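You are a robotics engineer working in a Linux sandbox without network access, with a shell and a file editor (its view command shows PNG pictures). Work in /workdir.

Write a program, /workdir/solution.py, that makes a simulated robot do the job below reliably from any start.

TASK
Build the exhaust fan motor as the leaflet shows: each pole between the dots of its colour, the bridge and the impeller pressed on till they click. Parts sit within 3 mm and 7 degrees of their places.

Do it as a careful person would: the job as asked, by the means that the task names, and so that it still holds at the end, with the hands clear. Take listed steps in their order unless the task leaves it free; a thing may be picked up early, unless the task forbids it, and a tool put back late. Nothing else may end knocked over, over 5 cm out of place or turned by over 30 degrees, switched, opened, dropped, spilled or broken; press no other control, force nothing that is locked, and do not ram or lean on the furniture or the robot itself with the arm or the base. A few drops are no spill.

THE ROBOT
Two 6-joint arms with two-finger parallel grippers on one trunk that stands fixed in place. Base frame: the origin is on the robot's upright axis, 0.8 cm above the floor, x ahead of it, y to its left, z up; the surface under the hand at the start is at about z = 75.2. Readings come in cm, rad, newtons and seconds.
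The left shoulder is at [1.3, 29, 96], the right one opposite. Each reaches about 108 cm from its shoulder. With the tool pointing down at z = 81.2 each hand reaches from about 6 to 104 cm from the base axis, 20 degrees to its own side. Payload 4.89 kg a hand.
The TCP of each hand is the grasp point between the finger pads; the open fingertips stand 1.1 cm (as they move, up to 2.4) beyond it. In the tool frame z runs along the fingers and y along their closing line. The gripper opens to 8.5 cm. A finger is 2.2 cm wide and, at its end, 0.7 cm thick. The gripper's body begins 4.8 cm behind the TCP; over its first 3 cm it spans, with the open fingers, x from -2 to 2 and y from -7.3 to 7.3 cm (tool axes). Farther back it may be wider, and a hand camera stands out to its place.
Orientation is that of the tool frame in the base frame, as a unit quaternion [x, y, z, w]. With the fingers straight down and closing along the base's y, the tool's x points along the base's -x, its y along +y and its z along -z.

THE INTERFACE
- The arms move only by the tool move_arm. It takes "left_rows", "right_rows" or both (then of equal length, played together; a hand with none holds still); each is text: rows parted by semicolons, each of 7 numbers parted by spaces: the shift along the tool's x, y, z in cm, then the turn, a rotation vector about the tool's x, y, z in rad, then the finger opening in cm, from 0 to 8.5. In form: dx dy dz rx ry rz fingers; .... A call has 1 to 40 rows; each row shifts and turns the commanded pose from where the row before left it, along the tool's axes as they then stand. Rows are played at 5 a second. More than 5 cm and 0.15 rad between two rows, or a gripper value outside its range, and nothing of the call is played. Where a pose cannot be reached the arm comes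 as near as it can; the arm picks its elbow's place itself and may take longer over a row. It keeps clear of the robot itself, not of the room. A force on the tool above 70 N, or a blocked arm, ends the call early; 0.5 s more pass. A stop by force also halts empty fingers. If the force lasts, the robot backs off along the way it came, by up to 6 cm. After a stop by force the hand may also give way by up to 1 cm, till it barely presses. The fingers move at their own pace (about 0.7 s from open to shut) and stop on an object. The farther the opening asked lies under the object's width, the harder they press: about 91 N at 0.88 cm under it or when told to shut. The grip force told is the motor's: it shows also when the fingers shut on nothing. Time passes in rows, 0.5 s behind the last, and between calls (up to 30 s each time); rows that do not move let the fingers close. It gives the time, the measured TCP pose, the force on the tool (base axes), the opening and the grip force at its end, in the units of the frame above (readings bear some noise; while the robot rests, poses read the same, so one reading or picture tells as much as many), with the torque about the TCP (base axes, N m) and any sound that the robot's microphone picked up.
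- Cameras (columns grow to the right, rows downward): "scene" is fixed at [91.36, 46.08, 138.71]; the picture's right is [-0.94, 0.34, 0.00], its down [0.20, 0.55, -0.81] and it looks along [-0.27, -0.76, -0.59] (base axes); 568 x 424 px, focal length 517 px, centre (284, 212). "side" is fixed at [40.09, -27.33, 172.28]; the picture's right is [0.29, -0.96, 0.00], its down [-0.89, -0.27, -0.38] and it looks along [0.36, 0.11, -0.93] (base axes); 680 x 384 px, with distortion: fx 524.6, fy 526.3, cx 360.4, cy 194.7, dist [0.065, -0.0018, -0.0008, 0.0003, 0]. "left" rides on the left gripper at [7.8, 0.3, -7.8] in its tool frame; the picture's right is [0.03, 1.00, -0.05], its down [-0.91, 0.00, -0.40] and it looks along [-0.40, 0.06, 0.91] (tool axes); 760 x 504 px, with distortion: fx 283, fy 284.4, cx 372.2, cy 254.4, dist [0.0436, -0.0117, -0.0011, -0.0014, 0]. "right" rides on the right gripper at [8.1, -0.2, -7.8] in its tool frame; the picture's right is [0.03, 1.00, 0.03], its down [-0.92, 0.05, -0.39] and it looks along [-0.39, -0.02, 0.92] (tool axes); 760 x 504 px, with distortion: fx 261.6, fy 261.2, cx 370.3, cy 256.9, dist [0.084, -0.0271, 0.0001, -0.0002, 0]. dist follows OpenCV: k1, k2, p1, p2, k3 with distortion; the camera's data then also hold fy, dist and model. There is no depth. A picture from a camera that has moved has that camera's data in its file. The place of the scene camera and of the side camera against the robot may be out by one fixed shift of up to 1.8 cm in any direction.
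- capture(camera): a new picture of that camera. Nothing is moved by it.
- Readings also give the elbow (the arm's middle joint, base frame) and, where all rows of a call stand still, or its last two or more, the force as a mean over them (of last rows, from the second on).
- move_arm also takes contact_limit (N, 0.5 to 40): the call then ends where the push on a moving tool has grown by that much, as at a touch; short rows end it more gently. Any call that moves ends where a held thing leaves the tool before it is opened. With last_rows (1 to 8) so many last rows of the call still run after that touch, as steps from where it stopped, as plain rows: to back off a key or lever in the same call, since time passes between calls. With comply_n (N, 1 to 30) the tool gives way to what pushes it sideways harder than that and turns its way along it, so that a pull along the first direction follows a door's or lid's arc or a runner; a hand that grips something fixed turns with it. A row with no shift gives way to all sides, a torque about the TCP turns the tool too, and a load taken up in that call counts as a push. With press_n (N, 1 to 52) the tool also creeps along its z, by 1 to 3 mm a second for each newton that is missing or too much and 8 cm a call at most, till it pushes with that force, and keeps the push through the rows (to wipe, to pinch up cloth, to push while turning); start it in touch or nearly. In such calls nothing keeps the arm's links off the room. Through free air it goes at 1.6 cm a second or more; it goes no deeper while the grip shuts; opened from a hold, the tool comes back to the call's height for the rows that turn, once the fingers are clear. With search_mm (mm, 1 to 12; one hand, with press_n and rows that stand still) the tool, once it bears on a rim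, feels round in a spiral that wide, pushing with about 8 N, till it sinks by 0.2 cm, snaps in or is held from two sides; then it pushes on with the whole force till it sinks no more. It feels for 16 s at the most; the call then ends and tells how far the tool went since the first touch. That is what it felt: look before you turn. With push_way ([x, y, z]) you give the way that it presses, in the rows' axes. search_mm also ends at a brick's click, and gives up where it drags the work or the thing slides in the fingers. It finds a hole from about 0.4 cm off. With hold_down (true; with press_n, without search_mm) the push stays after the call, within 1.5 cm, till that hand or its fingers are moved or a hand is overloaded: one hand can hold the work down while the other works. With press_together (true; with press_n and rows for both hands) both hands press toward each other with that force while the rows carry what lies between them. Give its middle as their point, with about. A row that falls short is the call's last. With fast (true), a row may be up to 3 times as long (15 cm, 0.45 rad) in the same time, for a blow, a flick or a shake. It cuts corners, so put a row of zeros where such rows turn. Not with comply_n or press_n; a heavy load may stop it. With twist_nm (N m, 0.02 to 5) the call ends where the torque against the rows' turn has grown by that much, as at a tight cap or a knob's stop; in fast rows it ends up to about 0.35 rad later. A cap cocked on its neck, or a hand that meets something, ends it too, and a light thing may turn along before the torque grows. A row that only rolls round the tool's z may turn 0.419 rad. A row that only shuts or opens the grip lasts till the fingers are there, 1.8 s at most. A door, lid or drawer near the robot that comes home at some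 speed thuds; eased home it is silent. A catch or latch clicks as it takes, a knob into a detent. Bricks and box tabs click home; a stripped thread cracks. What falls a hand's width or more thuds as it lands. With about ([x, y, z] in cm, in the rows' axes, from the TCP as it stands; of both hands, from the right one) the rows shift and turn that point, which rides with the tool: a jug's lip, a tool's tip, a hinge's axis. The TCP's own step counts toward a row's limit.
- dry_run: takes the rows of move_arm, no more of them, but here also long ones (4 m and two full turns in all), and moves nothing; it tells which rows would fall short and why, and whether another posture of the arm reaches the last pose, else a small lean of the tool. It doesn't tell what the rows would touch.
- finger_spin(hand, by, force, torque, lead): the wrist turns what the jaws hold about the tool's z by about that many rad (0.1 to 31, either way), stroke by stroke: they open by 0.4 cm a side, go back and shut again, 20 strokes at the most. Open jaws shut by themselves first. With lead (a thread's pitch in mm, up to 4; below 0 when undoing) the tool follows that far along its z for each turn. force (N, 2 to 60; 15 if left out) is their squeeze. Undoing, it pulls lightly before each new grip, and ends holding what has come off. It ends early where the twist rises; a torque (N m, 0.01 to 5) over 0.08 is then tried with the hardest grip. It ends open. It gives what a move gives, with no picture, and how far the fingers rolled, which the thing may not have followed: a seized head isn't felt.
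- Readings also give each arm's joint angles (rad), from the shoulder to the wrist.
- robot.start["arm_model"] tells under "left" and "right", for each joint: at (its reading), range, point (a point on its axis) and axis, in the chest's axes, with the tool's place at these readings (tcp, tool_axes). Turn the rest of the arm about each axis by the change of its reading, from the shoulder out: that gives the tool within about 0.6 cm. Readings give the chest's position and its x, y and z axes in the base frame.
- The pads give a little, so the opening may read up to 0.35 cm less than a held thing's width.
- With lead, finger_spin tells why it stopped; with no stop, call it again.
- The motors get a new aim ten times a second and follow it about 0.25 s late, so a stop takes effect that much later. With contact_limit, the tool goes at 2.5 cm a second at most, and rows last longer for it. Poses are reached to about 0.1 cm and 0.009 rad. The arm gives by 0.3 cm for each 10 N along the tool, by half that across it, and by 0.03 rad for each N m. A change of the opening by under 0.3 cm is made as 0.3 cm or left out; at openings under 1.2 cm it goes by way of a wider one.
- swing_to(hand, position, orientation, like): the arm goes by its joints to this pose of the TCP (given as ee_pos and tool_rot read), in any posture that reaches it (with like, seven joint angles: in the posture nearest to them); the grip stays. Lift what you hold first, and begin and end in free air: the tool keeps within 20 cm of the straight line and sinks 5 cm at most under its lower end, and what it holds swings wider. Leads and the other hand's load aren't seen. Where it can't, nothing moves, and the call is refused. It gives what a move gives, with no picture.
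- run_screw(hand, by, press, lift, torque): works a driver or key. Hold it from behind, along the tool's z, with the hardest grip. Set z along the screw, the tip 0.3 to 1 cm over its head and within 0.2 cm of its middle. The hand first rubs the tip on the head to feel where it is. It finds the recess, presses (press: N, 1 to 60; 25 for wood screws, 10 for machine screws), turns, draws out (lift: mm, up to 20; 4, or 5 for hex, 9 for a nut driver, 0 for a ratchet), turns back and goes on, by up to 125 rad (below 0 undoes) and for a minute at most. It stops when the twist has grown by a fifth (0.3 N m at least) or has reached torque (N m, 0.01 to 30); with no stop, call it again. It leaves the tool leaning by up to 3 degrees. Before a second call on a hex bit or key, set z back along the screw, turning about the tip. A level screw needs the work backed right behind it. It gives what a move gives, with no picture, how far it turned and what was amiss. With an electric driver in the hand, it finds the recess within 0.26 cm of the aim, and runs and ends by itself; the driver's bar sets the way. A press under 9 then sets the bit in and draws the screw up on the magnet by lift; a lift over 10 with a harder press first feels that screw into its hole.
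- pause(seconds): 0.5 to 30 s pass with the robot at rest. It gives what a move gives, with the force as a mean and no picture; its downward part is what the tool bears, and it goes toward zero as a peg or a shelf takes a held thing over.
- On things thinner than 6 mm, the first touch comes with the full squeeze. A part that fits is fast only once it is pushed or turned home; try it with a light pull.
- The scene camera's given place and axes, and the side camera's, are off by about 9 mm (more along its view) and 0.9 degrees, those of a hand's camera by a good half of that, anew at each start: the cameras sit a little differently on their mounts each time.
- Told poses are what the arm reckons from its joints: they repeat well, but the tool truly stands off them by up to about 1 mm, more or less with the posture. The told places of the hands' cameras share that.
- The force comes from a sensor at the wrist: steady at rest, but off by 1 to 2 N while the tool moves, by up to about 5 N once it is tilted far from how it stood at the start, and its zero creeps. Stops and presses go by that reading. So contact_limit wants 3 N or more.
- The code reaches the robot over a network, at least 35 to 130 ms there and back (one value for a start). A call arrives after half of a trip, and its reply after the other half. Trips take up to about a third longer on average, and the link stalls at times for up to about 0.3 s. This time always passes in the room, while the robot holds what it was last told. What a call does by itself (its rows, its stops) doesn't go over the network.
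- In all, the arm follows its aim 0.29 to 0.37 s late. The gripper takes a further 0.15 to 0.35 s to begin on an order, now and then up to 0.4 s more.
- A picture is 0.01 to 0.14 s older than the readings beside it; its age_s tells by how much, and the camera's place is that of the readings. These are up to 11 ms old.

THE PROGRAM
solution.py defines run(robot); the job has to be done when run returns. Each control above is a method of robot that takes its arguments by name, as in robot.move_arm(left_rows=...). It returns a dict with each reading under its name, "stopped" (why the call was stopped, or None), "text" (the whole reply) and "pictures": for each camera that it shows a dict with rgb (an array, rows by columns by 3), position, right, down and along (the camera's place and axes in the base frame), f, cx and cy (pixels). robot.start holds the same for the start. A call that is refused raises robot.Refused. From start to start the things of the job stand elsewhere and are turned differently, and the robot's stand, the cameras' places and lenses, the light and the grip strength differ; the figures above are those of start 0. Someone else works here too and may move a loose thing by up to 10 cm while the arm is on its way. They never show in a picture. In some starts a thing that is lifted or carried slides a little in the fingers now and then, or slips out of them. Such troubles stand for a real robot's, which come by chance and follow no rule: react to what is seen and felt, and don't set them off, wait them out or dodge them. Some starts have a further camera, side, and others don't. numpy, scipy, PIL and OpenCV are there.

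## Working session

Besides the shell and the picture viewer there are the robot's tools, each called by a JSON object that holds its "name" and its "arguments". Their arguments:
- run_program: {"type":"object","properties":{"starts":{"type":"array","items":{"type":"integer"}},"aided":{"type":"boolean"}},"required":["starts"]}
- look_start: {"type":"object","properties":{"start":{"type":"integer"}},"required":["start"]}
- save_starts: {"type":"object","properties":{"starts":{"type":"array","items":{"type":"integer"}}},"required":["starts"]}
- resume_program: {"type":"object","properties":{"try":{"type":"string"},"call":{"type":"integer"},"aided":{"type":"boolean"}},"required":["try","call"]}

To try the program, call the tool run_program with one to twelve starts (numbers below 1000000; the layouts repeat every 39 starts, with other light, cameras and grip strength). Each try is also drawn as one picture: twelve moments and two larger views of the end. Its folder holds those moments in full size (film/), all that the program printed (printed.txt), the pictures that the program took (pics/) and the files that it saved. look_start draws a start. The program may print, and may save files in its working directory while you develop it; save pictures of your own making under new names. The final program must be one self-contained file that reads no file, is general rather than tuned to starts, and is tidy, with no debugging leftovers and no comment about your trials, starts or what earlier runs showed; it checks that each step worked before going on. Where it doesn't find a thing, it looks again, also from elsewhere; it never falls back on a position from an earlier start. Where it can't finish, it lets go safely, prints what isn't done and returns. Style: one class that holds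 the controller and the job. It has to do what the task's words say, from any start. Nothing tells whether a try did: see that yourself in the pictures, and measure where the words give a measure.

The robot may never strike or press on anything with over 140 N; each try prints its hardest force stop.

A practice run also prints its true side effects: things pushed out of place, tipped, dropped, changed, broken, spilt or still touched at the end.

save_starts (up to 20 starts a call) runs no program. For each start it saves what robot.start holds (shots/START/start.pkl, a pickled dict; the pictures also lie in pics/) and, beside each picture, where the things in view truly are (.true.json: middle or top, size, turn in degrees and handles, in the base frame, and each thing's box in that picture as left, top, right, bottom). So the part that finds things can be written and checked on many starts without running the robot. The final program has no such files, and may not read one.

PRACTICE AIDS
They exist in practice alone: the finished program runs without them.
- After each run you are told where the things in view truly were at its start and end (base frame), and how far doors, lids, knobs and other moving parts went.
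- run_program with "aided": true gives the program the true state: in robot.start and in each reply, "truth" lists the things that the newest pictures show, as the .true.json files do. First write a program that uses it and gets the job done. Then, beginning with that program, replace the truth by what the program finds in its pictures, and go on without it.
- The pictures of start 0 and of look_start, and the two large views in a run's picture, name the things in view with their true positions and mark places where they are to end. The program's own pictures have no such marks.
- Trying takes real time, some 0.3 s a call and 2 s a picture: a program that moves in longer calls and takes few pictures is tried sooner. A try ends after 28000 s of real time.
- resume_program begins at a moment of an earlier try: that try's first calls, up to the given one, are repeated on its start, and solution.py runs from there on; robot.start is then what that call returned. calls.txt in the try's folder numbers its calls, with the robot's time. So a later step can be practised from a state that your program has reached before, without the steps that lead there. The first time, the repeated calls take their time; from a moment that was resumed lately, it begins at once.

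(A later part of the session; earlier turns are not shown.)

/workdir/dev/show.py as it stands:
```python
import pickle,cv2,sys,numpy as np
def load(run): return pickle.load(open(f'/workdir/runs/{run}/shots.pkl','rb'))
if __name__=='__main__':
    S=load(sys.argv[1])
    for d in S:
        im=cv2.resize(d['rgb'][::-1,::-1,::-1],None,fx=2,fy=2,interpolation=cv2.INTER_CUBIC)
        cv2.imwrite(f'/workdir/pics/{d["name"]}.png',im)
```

View /workdir/pics/m.png

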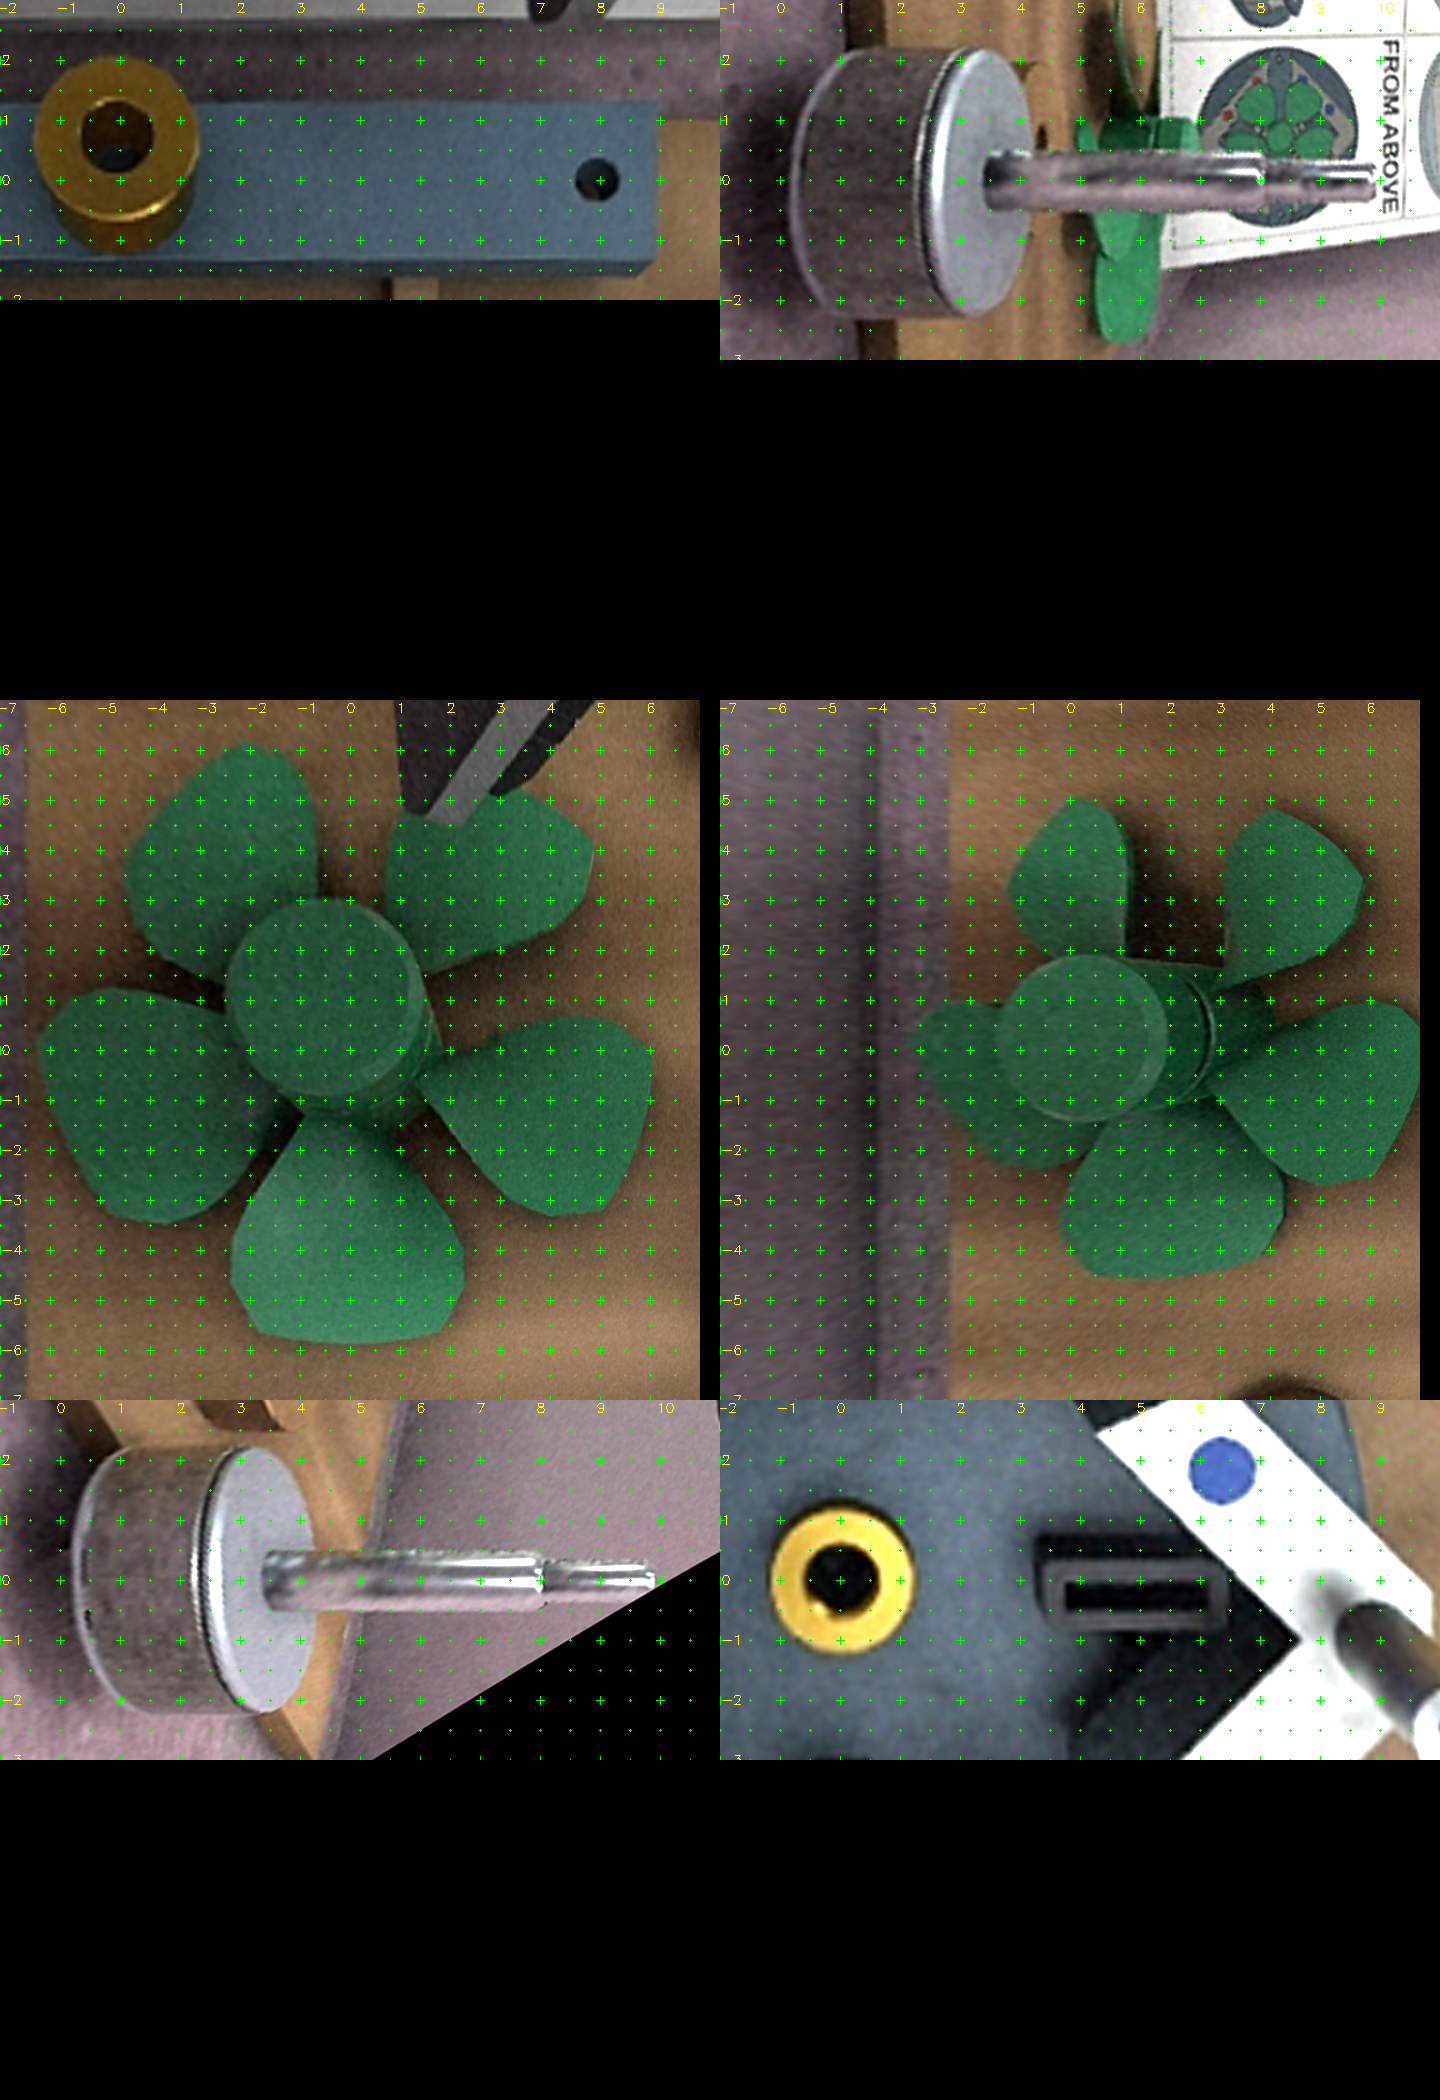

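```bash
mkdir -p /workdir/src; cd /workdir/src; cat > a_geom.py <<'E'
"""Builds the exhaust fan motor with the right arm and its hand camera.

Lengths are in cm, angles in rad and poses are 4 x 4 matrices. The parts are
drawn at their nominal size; the kit's true scale is measured on the frame.
"""
from types import SimpleNamespace as Record

import cv2
import numpy as np
from scipy import ndimage
from scipy.optimize import least_squares
from scipy.spatial import ConvexHull
from scipy.spatial.transform import Rotation

PI = np.pi
X, Y, Z = np.eye(3)


# ------------------------------------------------------------------ poses

def shift(*xyz):
    pose = np.eye(4)
    pose[:3, 3] = np.ravel(xyz)
    return pose


def turn(rotvec):
    pose = np.eye(4)
    pose[:3, :3] = cv2.Rodrigues(np.array(rotvec, float))[0]
    return pose


def nudge(six):
    return shift(six[:3]) @ turn(six[3:6])


def inverse(pose):
    back = np.eye(4)
    back[:3, :3] = pose[:3, :3].T
    back[:3, 3] = -pose[:3, :3].T @ pose[:3, 3]
    return back


def rotvec(pose):
    return Rotation.from_matrix(pose[:3, :3]).as_rotvec()


def moved(pose, points):
    return np.asarray(points) @ pose[:3, :3].T + pose[:3, 3]


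def norm(vectors):
    return np.linalg.norm(vectors, axis=-1)


def unit(vectors):
    return vectors / np.maximum(norm(vectors), 1e-9)[..., None]


def axes(y, z, origin=(0, 0, 0)):
    """The pose with this z axis and a y axis as near to y as may be."""
    z = unit(np.array(z, float))
    x = unit(np.cross(y, z))
    pose = shift(origin)
    pose[:3, :3] = np.c_[x, np.cross(z, x), z]
    return pose


def between(start, end, share):
    pose = start @ turn(share * rotvec(inverse(start) @ end))
    pose[:3, 3] = start[:3, 3] + share * (end[:3, 3] - start[:3, 3])
    return pose


def grid(*ranges):
    return np.stack(np.meshgrid(*ranges, indexing='ij'), -1).reshape(-1, len(ranges))


DOWN = axes(Y, -Z)


# ----------------------------------------------------------------- shapes

def rectangle(x0, x1, y0, y1):
    return np.array([[x0, y0], [x1, y0], [x1, y1], [x0, y1]], float)


def circle(radius, x=0., y=0., count=24):
    angle = np.arange(count) * 2 * PI / count
    return np.c_[x + radius * np.cos(angle), y + radius * np.sin(angle)]


def level(outline, z):
    return np.c_[outline, np.full(len(outline), z)]


def line(corners, closed=False, pitch=.2):
    """Edge points along a chain of corners, each with its tangent."""
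    corners = np.array(corners, float)
    ends = np.roll(corners, -1, 0) if closed else corners[1:]
    rows = []
    for a, b in zip(corners, ends):
        count = max(1, round(norm(b - a) / pitch))
        rows += [np.r_[a + (b - a) * (i + .5) / count, unit(b - a)] for i in range(count)]
    return [('edges', np.array(rows))]


def ring(radius, z, x=0., y=0., pitch=.2):
    count = max(12, round(2 * PI * radius / pitch))
    return line(level(circle(radius / np.cos(PI / count), x, y, count), z), True, 9.)


def solid(corners, colour=None, pitch=.45):
    """A convex body: its corners, and points with normals all over its skin."""
    hull = ConvexHull(corners)
    triangles = corners[hull.simplices]
    area = norm(np.cross(triangles[:, 1] - triangles[:, 0], triangles[:, 2] - triangles[:, 0])) / 2
    count = int(area.sum() / pitch ** 2) + 1
    face = np.searchsorted(np.cumsum(area), (np.arange(count) + .5) / count * area.sum())
    a, b = (np.arange(count)[:, None] * [.7549, .5698] % 1).T
    share = np.c_[1 - a ** .5, a ** .5 * (1 - b), a ** .5 * b]
    skin = np.c_[np.einsum('nk,nkd->nd', share, triangles[face]), hull.equations[face, :3]]
    return [('solid', corners), ('skin', skin)] + ([(colour, skin)] if colour else [])


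def prism(outline, z0, z1, colour=None, pitch=.45):
    return solid(np.r_[level(outline, z0), level(outline, z1)], colour, pitch)


def wire(outline, z0, z1, pitch=.2):
    pieces = line(level(outline, z0), True, pitch) + line(level(outline, z1), True, pitch)
    for x, y in outline:
        pieces += line([[x, y, z0], [x, y, z1]], False, pitch)
    return pieces


def block(outline, z0, z1, colour=None, pitch=.2):
    return prism(outline, z0, z1, colour) + wire(outline, z0, z1, pitch)


def rod(radius, z0, z1, x=0., y=0., colour=None):
    """An upright cylinder; its two flanks are edges that depend on the view."""
    heights = np.arange(z0 + .1, z1, .2)
    flanks = np.array([[x, y, z, radius] for z in heights])
    return prism(circle(radius, x, y, 16), z0, z1, colour) + [('flanks', flanks)]


def put(pose, pieces):
    return [(kind, np.c_[moved(pose, rows[:, :3]), rows[:, 3:] @ pose[:3, :3].T if rows.shape[1] == 6 else rows[:, 3:]])
            for kind, rows in pieces]


def shape(pieces, scale=1.):
    def gather(wanted, width):
        rows = np.vstack([np.zeros((0, width))] + [rows for kind, rows in pieces if kind == wanted])
        rows[:, :3 if width == 6 else 4] *= scale
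        return rows

    solids = []
    for corners in (rows * scale for kind, rows in pieces if kind == 'solid'):
        middle = (corners.min(0) + corners.max(0)) / 2
        planes = np.unique(ConvexHull(corners).equations.round(5) + 0., axis=0)
        solids.append(Record(planes=planes, middle=middle, radius=norm(corners - middle).max()))
    colours = {kind for kind, _ in pieces} - {'edges', 'flanks', 'solid', 'skin'}
    return Record(edges=gather('edges', 6), flanks=gather('flanks', 4), solids=solids, corners=gather('solid', 3),
                  skin=gather('skin', 6)[:, :3], paint={colour: gather(colour, 6) for colour in sorted(colours)})


def hidden(body, points, eye, slack=.02):
    """Which points the body hides from the eye; all in the body's own axes."""
    result = np.zeros(len(points), bool)
    rays = unit(points - eye)
    for piece in body.solids:
        reach = piece.middle - eye
        near = np.flatnonzero(reach @ reach - (rays @ reach) ** 2 < (piece.radius - 2 * min(slack, 0)) ** 2)
        if len(near):
            normals = piece.planes[:, :3]
            rate = (eye - points[near]) @ normals.T + 1e-12
            cut = -(points[near] @ normals.T + piece.planes[:, 3] + slack) / rate
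            enter = np.where(rate < 0, cut, 0).max(1)
            leave = np.where(rate > 0, cut, 1).min(1)
            result[near[enter < leave]] = True
    return result


def gap(body, points, far=3.):
    """How near the points come to the body (below 0: inside it), up to far."""
    least = far
    for piece in body.solids:
        near = points[norm(points - piece.middle) < piece.radius + max(least, 0)]
        if len(near):
            least = min(least, (near @ piece.planes[:, :3].T + piece.planes[:, 3]).max(1).min())
    return least


def outline(body, eye):
    """The body's edge points, with tangents, that an eye in its own axes sees."""
    middle, radius = body.flanks[:, :3], body.flanks[:, 3:]
    toward = (eye - middle) * [1, 1, 0]
    lean = np.minimum(radius / np.maximum(norm(toward), 1e-6)[:, None], 1.)
    toward = unit(toward)
    across = np.cross(Z, toward) * np.sqrt(1 - lean ** 2)
    upright = np.tile(Z, (len(middle), 1))
    edges = np.vstack([body.edges] + [np.c_[middle + radius * (toward * lean + side * across), upright] for side in (1, -1)])
    return edges[~hidden(body, edges[:, :3], eye)]
E
cat > c_vision.py <<'E'


# ----------------------------------------------------------------- vision

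def make_view(picture):
    told = shift(picture['position'])
    left, _, right = np.linalg.svd(np.c_[picture['right'], picture['down'], picture['along']])
    told[:3, :3] = left @ right
    return Record(image=np.asarray(picture['rgb'], np.float32), told=told, pose=told, screens=[], maps={},
                  focal=np.array([picture['f'], picture.get('fy', picture['f'])]),
                  centre=np.array([picture['cx'], picture['cy']]), lens=np.array(picture.get('dist', np.zeros(5)), float))


def project(view, points, pose=None):
    """Pixels of points; those out of the lens's range land far outside the picture."""
    pose = view.pose if pose is None else pose
    local = (points - pose[:3, 3]) @ pose[:3, :3]
    depth = np.maximum(local[..., 2], 1e-3)
    x, y = local[..., 0] / depth, local[..., 1] / depth
    k1, k2, p1, p2, k3 = view.lens
    r = x * x + y * y
    gain = np.where(r < 2.4, 1 + r * (k1 + r * (k2 + r * k3)), 9.)
    bent = np.stack([x * gain + 2 * p1 * x * y + p2 * (r + 2 * x * x), y * gain + p1 * (r + 2 * y * y) + 2 * p2 * x * y], -1)
    return np.clip(bent * view.focal + view.centre, -9999, 9999)


def cast(view, pixels, z):
    """Where the rays through these pixels meet the level z."""
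    flat = (np.reshape(pixels, (-1, 1, 2)) - view.centre) / view.focal
    flat = cv2.undistortPoints(flat, np.eye(3), view.lens).reshape(-1, 2)
    rays = level(flat, 1.) @ view.pose[:3, :3].T
    return view.pose[:3, 3] + rays * ((z - view.pose[2, 3]) / np.minimum(rays[:, 2:], -1e-3))


def inside(view, pixels, border=4):
    height, width = view.image.shape[:2]
    return ((pixels > border) & (pixels < [width - border - 1, height - border - 1])).all(-1)


def sample(image, pixels):
    flat = pixels.reshape(-1, 2).astype(np.float32)
    padded = np.pad(flat, ((0, 1024 - len(flat) % 1024), (0, 0))).reshape(-1, 1024, 2)
    values = cv2.remap(image, padded, None, cv2.INTER_LINEAR)
    return values.reshape(-1, *image.shape[2:])[:len(flat)].reshape(*pixels.shape[:-1], *image.shape[2:])


def in_sight(view, points, others=()):
    """Which points lie in the picture, behind neither the hand nor one of the other bodies."""
    seen = inside(view, project(view, points))
    for body, pose in list(others) + [(body, view.told @ pose) for body, pose in view.screens]:
        back = inverse(pose)
        seen[seen] = ~hidden(body, moved(back, points[seen]), moved(back, view.pose[:3, 3]), -.05)
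    return seen


def seen_edges(view, body, pose, others=()):
    """Visible edge points in the body's axes, with their pixels and their normals in the picture."""
    edges = outline(body, moved(inverse(pose), view.pose[:3, 3]))
    points = moved(pose, edges[:, :3])
    end_on = np.abs((unit(points - view.pose[:3, 3]) * (edges[:, 3:] @ pose[:3, :3].T)).sum(1)) > .97
    edges = edges[in_sight(view, points, others) & ~end_on]
    pixels = project(view, moved(pose, edges[:, :3]))
    along = unit(project(view, moved(pose, edges[:, :3] + .01 * edges[:, 3:])) - pixels)
    return edges[:, :3], pixels, along[:, ::-1] * [1, -1]


def match_edges(view, body, pose, reach, others=()):
    """Pairs each visible edge point with the likeliest step of colour within reach (pixels) of it."""
    points, pixels, normals = seen_edges(view, body, pose, others)
    steps = np.arange(-reach - 1.5, reach + 1.6, .5)
    spots = pixels[:, None] + steps[:, None] * normals[:, None]
    along = (normals[:, ::-1] * [1, -1])[:, None]
    profile = np.mean([sample(view.image, spots + side * along) for side in (-1.5, -.5, .5, 1.5)], 0)
    slope = norm(profile[:, 3:] + profile[:, 2:-1] - profile[:, 1:-2] - profile[:, :-3]) / 2
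    slope /= np.sqrt(profile.mean((1, 2)) / 100 + .2)[:, None]
    before, here, after = slope[:, :-2], slope[:, 1:-1], slope[:, 2:]
    offset = steps[2:-3] + .25 + .25 * (after - before) / np.maximum(2 * here - before - after, 1e-6)
    peak = (here >= before) & (here > after) & (here > 3.5)
    merit = np.where(peak, np.sqrt(here) * np.exp(-np.minimum(np.abs(offset) / reach, 3) ** 2), 0)
    rows, best = np.arange(len(points)), merit.argmax(1)
    found = merit[rows, best] > 0
    offset, strength = offset[rows, best][found], here[rows, best][found]
    return Record(points=points[found], normals=normals[found], pixels=pixels[found] + offset[:, None] * normals[found],
                  weight=np.minimum(strength / 14, 1.), offset=offset, total=len(points))


def misfit(view, match, pose, camera=None):
    return ((project(view, moved(pose, match.points), camera) - match.pixels) * match.normals).sum(1)


def solve(errors, start, weight, spread, soft):
    """Robust least squares of errors(x), with x held near 0 to within spread."""
    x = start.copy()
    first = errors(x)
    slopes = np.array([errors(x + step) - first for step in 1e-4 * np.eye(len(x))]).T / 1e-4
    for _ in range(4):
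        left = first + slopes @ (x - start)
        weighted = slopes.T * weight / (1 + (left / soft) ** 2) ** 2
        x -= np.linalg.solve(weighted @ slopes + np.diag(spread ** -2.), weighted @ left + x / spread ** 2)
    return x


def fit(views, body, pose, spread, reaches=(4, 3, 2, 1.5), others=(), basis=None):
    """Refines a pose on the body's edges. spread says how far it may be out along and about the basis's axes.

    Gives the pose and the share of the visible edge points that then lie on an edge of the pictures.
    """
    pivot = np.eye(4) if basis is None else basis.copy()
    if basis is None:
        pivot[:3, 3] = moved(pose, body.corners.mean(0))
    rest = inverse(pivot) @ pose
    x, share = np.zeros(6), 0.
    for reach in reaches:
        matches = [match_edges(view, body, pivot @ nudge(x) @ rest, reach, others) for view in views]
        weight = np.concatenate([match.weight for match in matches])
        if len(weight) < 12:
            return pose, 0.

        def errors(six):
            return np.concatenate([misfit(view, match, pivot @ nudge(six) @ rest) for view, match in zip(views, matches)])

        x = solve(errors, x, weight, np.array(spread, float), .7 * reach)
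        share = (np.sqrt(weight) * (np.abs(errors(x)) < .7)).sum() / sum(match.total for match in matches)
    return pivot @ nudge(x) @ rest, share
E
cat > /workdir/dev/meas.py <<'E'
import sys; sys.path.insert(0,'/workdir/dev')
from show import load
exec(open('/workdir/src/a_geom.py').read()+open('/workdir/src/c_vision.py').read())
c0=np.load('/workdir/dev/c0.npy'); SC=c0[10]/5.7
S={d['name']:d for d in load('003_start0')+load('004_start0')}
def fing(g):
    p=[]
    for s in(1,-1): p+=prism(rectangle(-1.2,1.2,*sorted([s*(g/2-.1),s*(g/2+1.6)])),-3,1.2 if g>8 else 2.5)+prism(rectangle(-2.1,2.1,*sorted([s*(g/2-1),s*8])),-9,-2.3)
    return shape(p+prism(rectangle(-3.8,3.8,-6,6),-14,-5.5))
V={}
for n,d in S.items():
    v=make_view(d); v.pose=v.told@nudge(c0[:6]); T=shift(d['tcp'][0]); T[:3,:3]=d['tcp'][1]; v.tool=T
    v.screens=[(fing(d['g']),inverse(v.told)@T)]; V[n]=v
def draw(v,items,zoom=4,pad=15,others=(),size=None):
    px=np.vstack([seen_edges(v,b,p,others)[1] for b,p in items])
    if not len(px): return np.zeros((10,10,3),np.uint8)
    lo=np.maximum(px.min(0)-pad,0).astype(int); hi=(px.max(0)+pad).astype(int)
    im=v.image[lo[1]:hi[1],lo[0]:hi[0],::-1].astype(np.uint8)
    if size: zoom=size/max(im.shape[:2])
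    im=cv2.resize(im,None,fx=zoom,fy=zoom,interpolation=cv2.INTER_CUBIC)
    for q in (px-lo+.5)*zoom-.5: cv2.circle(im,(int(round(q[0])),int(round(q[1]))),1,(0,255,0),-1)
    return im
def sheet(ims,cols,fn='/workdir/pics/m.png'):
    h=max(i.shape[0] for i in ims); w=max(i.shape[1] for i in ims)
    ims=[np.pad(i,((0,h-i.shape[0]),(0,w-i.shape[1]),(0,0))) for i in ims]
    while len(ims)%cols: ims.append(ims[0]*0)
    cv2.imwrite(fn,np.vstack([np.hstack(ims[i:i+cols]) for i in range(0,len(ims),cols)]))
def shapefit(mk,par,insts,spread=(.3,.3,.3,.003,.003,.05),reaches=(3,3,2,2,1.5,1.5),sc=SC):
    names=list(par); x=np.array([par[n] for n in names],float); poses=[p for p,_ in insts]
    for reach in reaches:
        b=shape(mk(Record(**dict(zip(names,x)))),sc)
        bs=[shape(mk(Record(**dict(zip(names,x+1e-5*e)))),sc) for e in np.eye(len(x))]
        J=[];r=[];W=[]
        for k,(_,vs) in enumerate(insts):
            for n in vs:
                v=V[n]; m=match_edges(v,b,poses[k],reach)
                if len(m.points)<3: continue
                r0=misfit(v,m,poses[k]); j=np.zeros((len(r0),len(x)+6*len(insts)))
                from scipy.spatial import cKDTree
                for i,bb in enumerate(bs):
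                    b2=Record(**vars(bb)); b2.solids=[]
                    e=outline(b2,moved(inverse(poses[k]),v.pose[:3,3]))[:,:3]; dd,ii=cKDTree(e).query(m.points)
                    m2=Record(**vars(m)); m2.points=np.where(dd[:,None]<1e-3,e[ii],m.points); j[:,i]=(misfit(v,m2,poses[k])-r0)/1e-5
                for i in range(6): j[:,len(x)+6*k+i]=(misfit(v,m,poses[k]@nudge(1e-5*np.eye(6)[i]))-r0)/1e-5
                J.append(j);r.append(r0);W.append(m.weight)
        J=np.vstack(J);r=np.concatenate(r);W=np.concatenate(W)
        d=solve(lambda d:r+J@d,np.zeros(J.shape[1]),W,np.r_[np.full(len(x),.1),np.tile(spread,len(insts))],.6*reach)
        x+=d[:len(x)]; poses=[p@nudge(d[len(x)+6*k:][:6]) for k,p in enumerate(poses)]
    print({n:round(float(v),3) for n,v in zip(names,x)},'med',np.median(np.abs(r)).round(2),len(r))
    for p in poses: print('  ',p[:3,3].round(3),np.degrees(rotvec(p)).round(2))
    return shape(mk(Record(**dict(zip(names,x)))),sc),poses
E
cat > /workdir/dev/m1.py <<'E'
from meas import *
def frame(p):
    side=line(level([[p.i,-p.i],[p.i,-p.n],[p.b,-p.w],[p.b,p.w],[p.i,p.n],[p.i,p.i]],4))+line(level([[p.o,-p.c],[p.o,p.c],[p.c,p.o]],4))
    side+=line(level([[p.o,-p.c],[p.o,p.c],[p.c,p.o]],p.zd))
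    for s in(1,-1):
        side+=ring(p.rd,4.01,p.da,s*p.db)+prism(np.array([[p.i,p.n],[p.b,p.w],[p.o,p.w+.3],[p.o,p.c],[(p.o+p.c)/2]*2,[p.i,p.i]])*[1,s],p.zd,4)
    side+=prism(rectangle(p.b,p.o,-2,2),p.zd,4)
    pk=line(level(rectangle(p.p0,p.p1,-p.pw,p.pw),p.pz),True)+line(level(rectangle(p.q0,p.q1,-p.qw,p.qw),p.pz),True)
    o=ring(p.r0,p.bz)+ring(p.r1,p.bz)+ring(p.R,p.zd2)
    for k in range(4): o+=put(turn(Z*(PI/4+k*PI/2)),side)+put(turn(Z*k*PI/2),pk)
    for s in(1,-1): o+=rod(p.pr,4,p.ph,0,s*p.py)+ring(p.pr,p.ph,0,s*p.py)+rod(p.nr,6.7,7.3,0,s*p.py)
    return o
vs=[f'f{i}' for i in range(10)]+['frame','frame2','frame3','bridge','poles','poles3','p0']
b,P=shapefit(frame,dict(i=4.8,n=.55,b=5.97,w=.96,o=6.61,c=5.61,zd=1.2,zd2=1.1,rd=.5,da=5.7,db=2.2,p0=3.57,p1=5.88,pw=.23,pz=2.5,q0=3.27,q1=6.18,qw=.54,r0=.58,r1=1.2,bz=1.9,R=8.9,pr=.6,ph=6.55,py=7.8,nr=.3),[(shift(c0[6],c0[7],76.07)@turn(Z*c0[9]),vs)])
ims=[draw(V[n],[(b,P[0])],size=520) for n in('f7','frame3','f1')]
Z0=P[0][2,3]; print(SC,Z0)
def pole(p):
    o=block(rectangle(p.fi,p.fo,-p.w,p.w),0,p.h)+block(rectangle(-p.fo,-p.fi,-p.w,p.w),0,p.h)
    o+=block(np.array([[p.fo,-p.n],[p.b,-p.d],[p.b,p.d],[p.fo,p.n]]),p.z0,p.z1)
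    ys=np.linspace(-p.sw,p.sw,8); arc=np.c_[-p.s-(p.hn-p.s)*(ys/p.sw)**2,ys]
    for z in(p.z0,p.z1): o+=line(level(np.r_[[[-p.fo,-p.sw]],arc,[[-p.fo,p.sw]]],z))
    for s in(1,-1): o+=line([[-p.hn,s*p.sw,p.z0],[-p.hn,s*p.sw,p.z1]])+prism(np.array([[-p.fo,0],[-p.s+.12,0],[-p.hn+.03,s*p.sw],[-p.fo,s*p.sw]]),p.z0,p.z1)
    prof=[(s*y,z) for s in(1,-1) for y,z in((1.3,.5),(1.3,3.55),(1.,3.85),(1.,.2))]
    o+=solid(np.array([[x,y,z] for x in(-.6,.6) for y,z in prof]))
    for s in(1,-1): o+=line([[s*p.t,-.9,p.th],[s*p.t,.9,p.th]])+sum((line([[s*p.t,q*p.tw,.7],[s*p.t,q*p.tw,3.3]]) for q in(1,-1)),[])
    return o
def pp(x,y,a): return shift(x,y,Z0)@turn(Z*np.radians(a))@shift(-.42,0,0)
b,P=shapefit(pole,dict(fi=.71,fo=.89,w=1.51,h=4.,n=.45,b=2.2,d=.9,z0=.45,z1=2.75,sw=1.31,s=1.35,hn=1.75,t=.12,th=3.9,tw=1.35),
 [(pp(70.1,-7.03,46),[f'p{i}' for i in range(6)]+['poles','poles2','poles3','frame3']),(pp(67.3,-1.2,143),['poles','poles2','poles3','p1','p5']),(pp(78.1,-7.1,-122),['seps','poles','p2','p5'])],spread=(.3,.3,.001,.001,.001,.05))
ims+=[draw(V[n],[(b,P[0])],size=520) for n in('p0','p3','poles3')]
sheet(ims,3)
def sep(p): return block(rectangle(-p.w,p.w,-p.t,p.t),0,p.h)
shapefit(sep,dict(w=1.1,t=.2,h=5.),[(shift(x,y,Z0)@turn(Z*np.radians(a)),['seps','bridge','frame','over','leaf3']) for x,y,a in((84.9,-11.4,171),(84.9,-5.5,-165),(86.7,-1.6,-176))],spread=(.3,.3,.001,.001,.001,.05))
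def bridge(p): return block(rectangle(-p.w,p.w,-p.l,p.l),p.z0,p.h)+ring(p.hr,p.h,0,p.hy)+ring(p.hr,p.h,0,-p.hy)+rod(p.r,.6,1.55)+ring(p.r,p.H)+ring(p.ri,p.H)+ring(p.r,p.h)
shapefit(bridge,dict(w=1.3,l=8.8,z0=0,h=.6,hr=.36,hy=7.8,r=1.2,ri=.55,H=1.6),[(shift(89.7,-23.5,Z0+.8*SC)@turn(Z*c0[9]),['seps','bridge','frame','over','leaf3','leaf4','f2','f3','f5','f6'])],spread=(.3,.3,.001,.001,.001,.05))
def rotor(p): return rod(p.R,1.3,3.4)+ring(p.R1,p.z0)+ring(p.R2,p.z1)+rod(p.r,3.6,7.8)+rod(p.r2,8,9.6)+ring(p.r,p.z2)+ring(p.r2-.05,p.z3)
b,P=shapefit(rotor,dict(R=2.2,R1=2.2,R2=2.15,z0=1.2,z1=3.5,r=.5,r2=.35,z2=7.9,z3=9.8),[(shift(65.5,-38.8,Z0-.9*SC),['r0','r1','r2','frame3','frame','g8.5','f0','f4','f7'])],spread=(.3,.3,.001,.001,.001,.001))
ims+=[draw(V[n],[(b,P[0])],size=520) for n in('r1','r2')]
def imp(p): return rod(p.r,2.05,2.9)+ring(p.r2,p.h)
b,P=shapefit(imp,dict(r=1.6,r2=1.6,h=3),[(shift(84,-39.85,Z0),['i0','i1','r2','frame','f7','f5','f8'])],spread=(.3,.3,.001,.001,.001,.001))
ims+=[draw(V[n],[(b,P[0])],size=520,pad=40) for n in('i1',)]
sheet(ims,3)
E
cd /workdir/dev; time python3 m1.py
```

```text
{'i': 4.788, 'n': 0.542, 'b': 5.946, 'w': 0.966, 'o': 6.602, 'c': 5.594, 'zd': 1.195, 'zd2': 0.995, 'rd': 0.508, 'da': 5.698, 'db': 2.2, 'p0': 3.548, 'p1': 5.851, 'pw': 0.236, 'pz': 2.404, 'q0': 3.237, 'q1': 6.16, 'qw': 0.554, 'r0': 0.62, 'r1': 1.151, 'bz': 1.846, 'R': 8.991, 'pr': 0.595, 'ph': 6.604, 'py': 7.793, 'nr': 0.293} med 0.16 18200
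   [ 75.741 -22.584  76.067] [ 0.15 -0.03  4.72]
1.0171713130807207 76.06728120924735
{'fi': 0.714, 'fo': 0.883, 'w': 1.481, 'h': 4.0, 'n': 0.425, 'b': 2.196, 'd': 0.901, 'z0': 0.507, 'z1': 2.818, 'sw': 1.377, 's': 1.356, 'hn': 1.788, 't': 0.122, 'th': 3.963, 'tw': 1.426} med 0.36 5119
   [69.839 -7.348 76.07 ] [-0.08 -0.13 46.02]
   [67.663 -1.44  76.067] [-1.4000e-01 -1.0000e-02  1.4267e+02]
   [78.29  -6.719 76.066] [ 1.3000e-01  2.0000e-02 -1.2164e+02]
{'w': 1.09, 't': 0.185, 'h': 4.99} med 0.2 911
   [ 84.906 -11.381  76.067] [-2.1000e-01 -1.0000e-02  1.7016e+02]
   [84.912 -5.424 76.068] [ 1.1000e-01  0.0000e+00 -1.6518e+02]
   [86.679 -1.581 76.067] [ 2.0000e-02 -1.5000e-01 -1.7559e+02]
{'w': 1.288, 'l': 8.792, 'z0': 0.014, 'h': 0.573, 'hr': 0.353, 'hy': 7.806, 'r': 1.238, 'ri': 0.547, 'H': 1.553} med 0.22 3696
   [ 89.69  -23.475  76.881] [ 0.12 -0.08  4.76]
{'R': 2.18, 'R1': 2.183, 'R2': 2.145, 'z0': 1.382, 'z1': 3.309, 'r': 0.491, 'r2': 0.339, 'z2': 7.853, 'z3': 9.71} med 0.33 1071
   [ 65.498 -38.807  75.152] [-0.03 -0.02 -0.  ]
{'r': 1.695, 'r2': 1.696, 'h': 2.754} med 0.25 262
   [ 84.022 -40.085  76.067] [-0.02 -0.02  0.  ]
real	0m7.736s
user	0m8.754s
sys	0m0.375s
```

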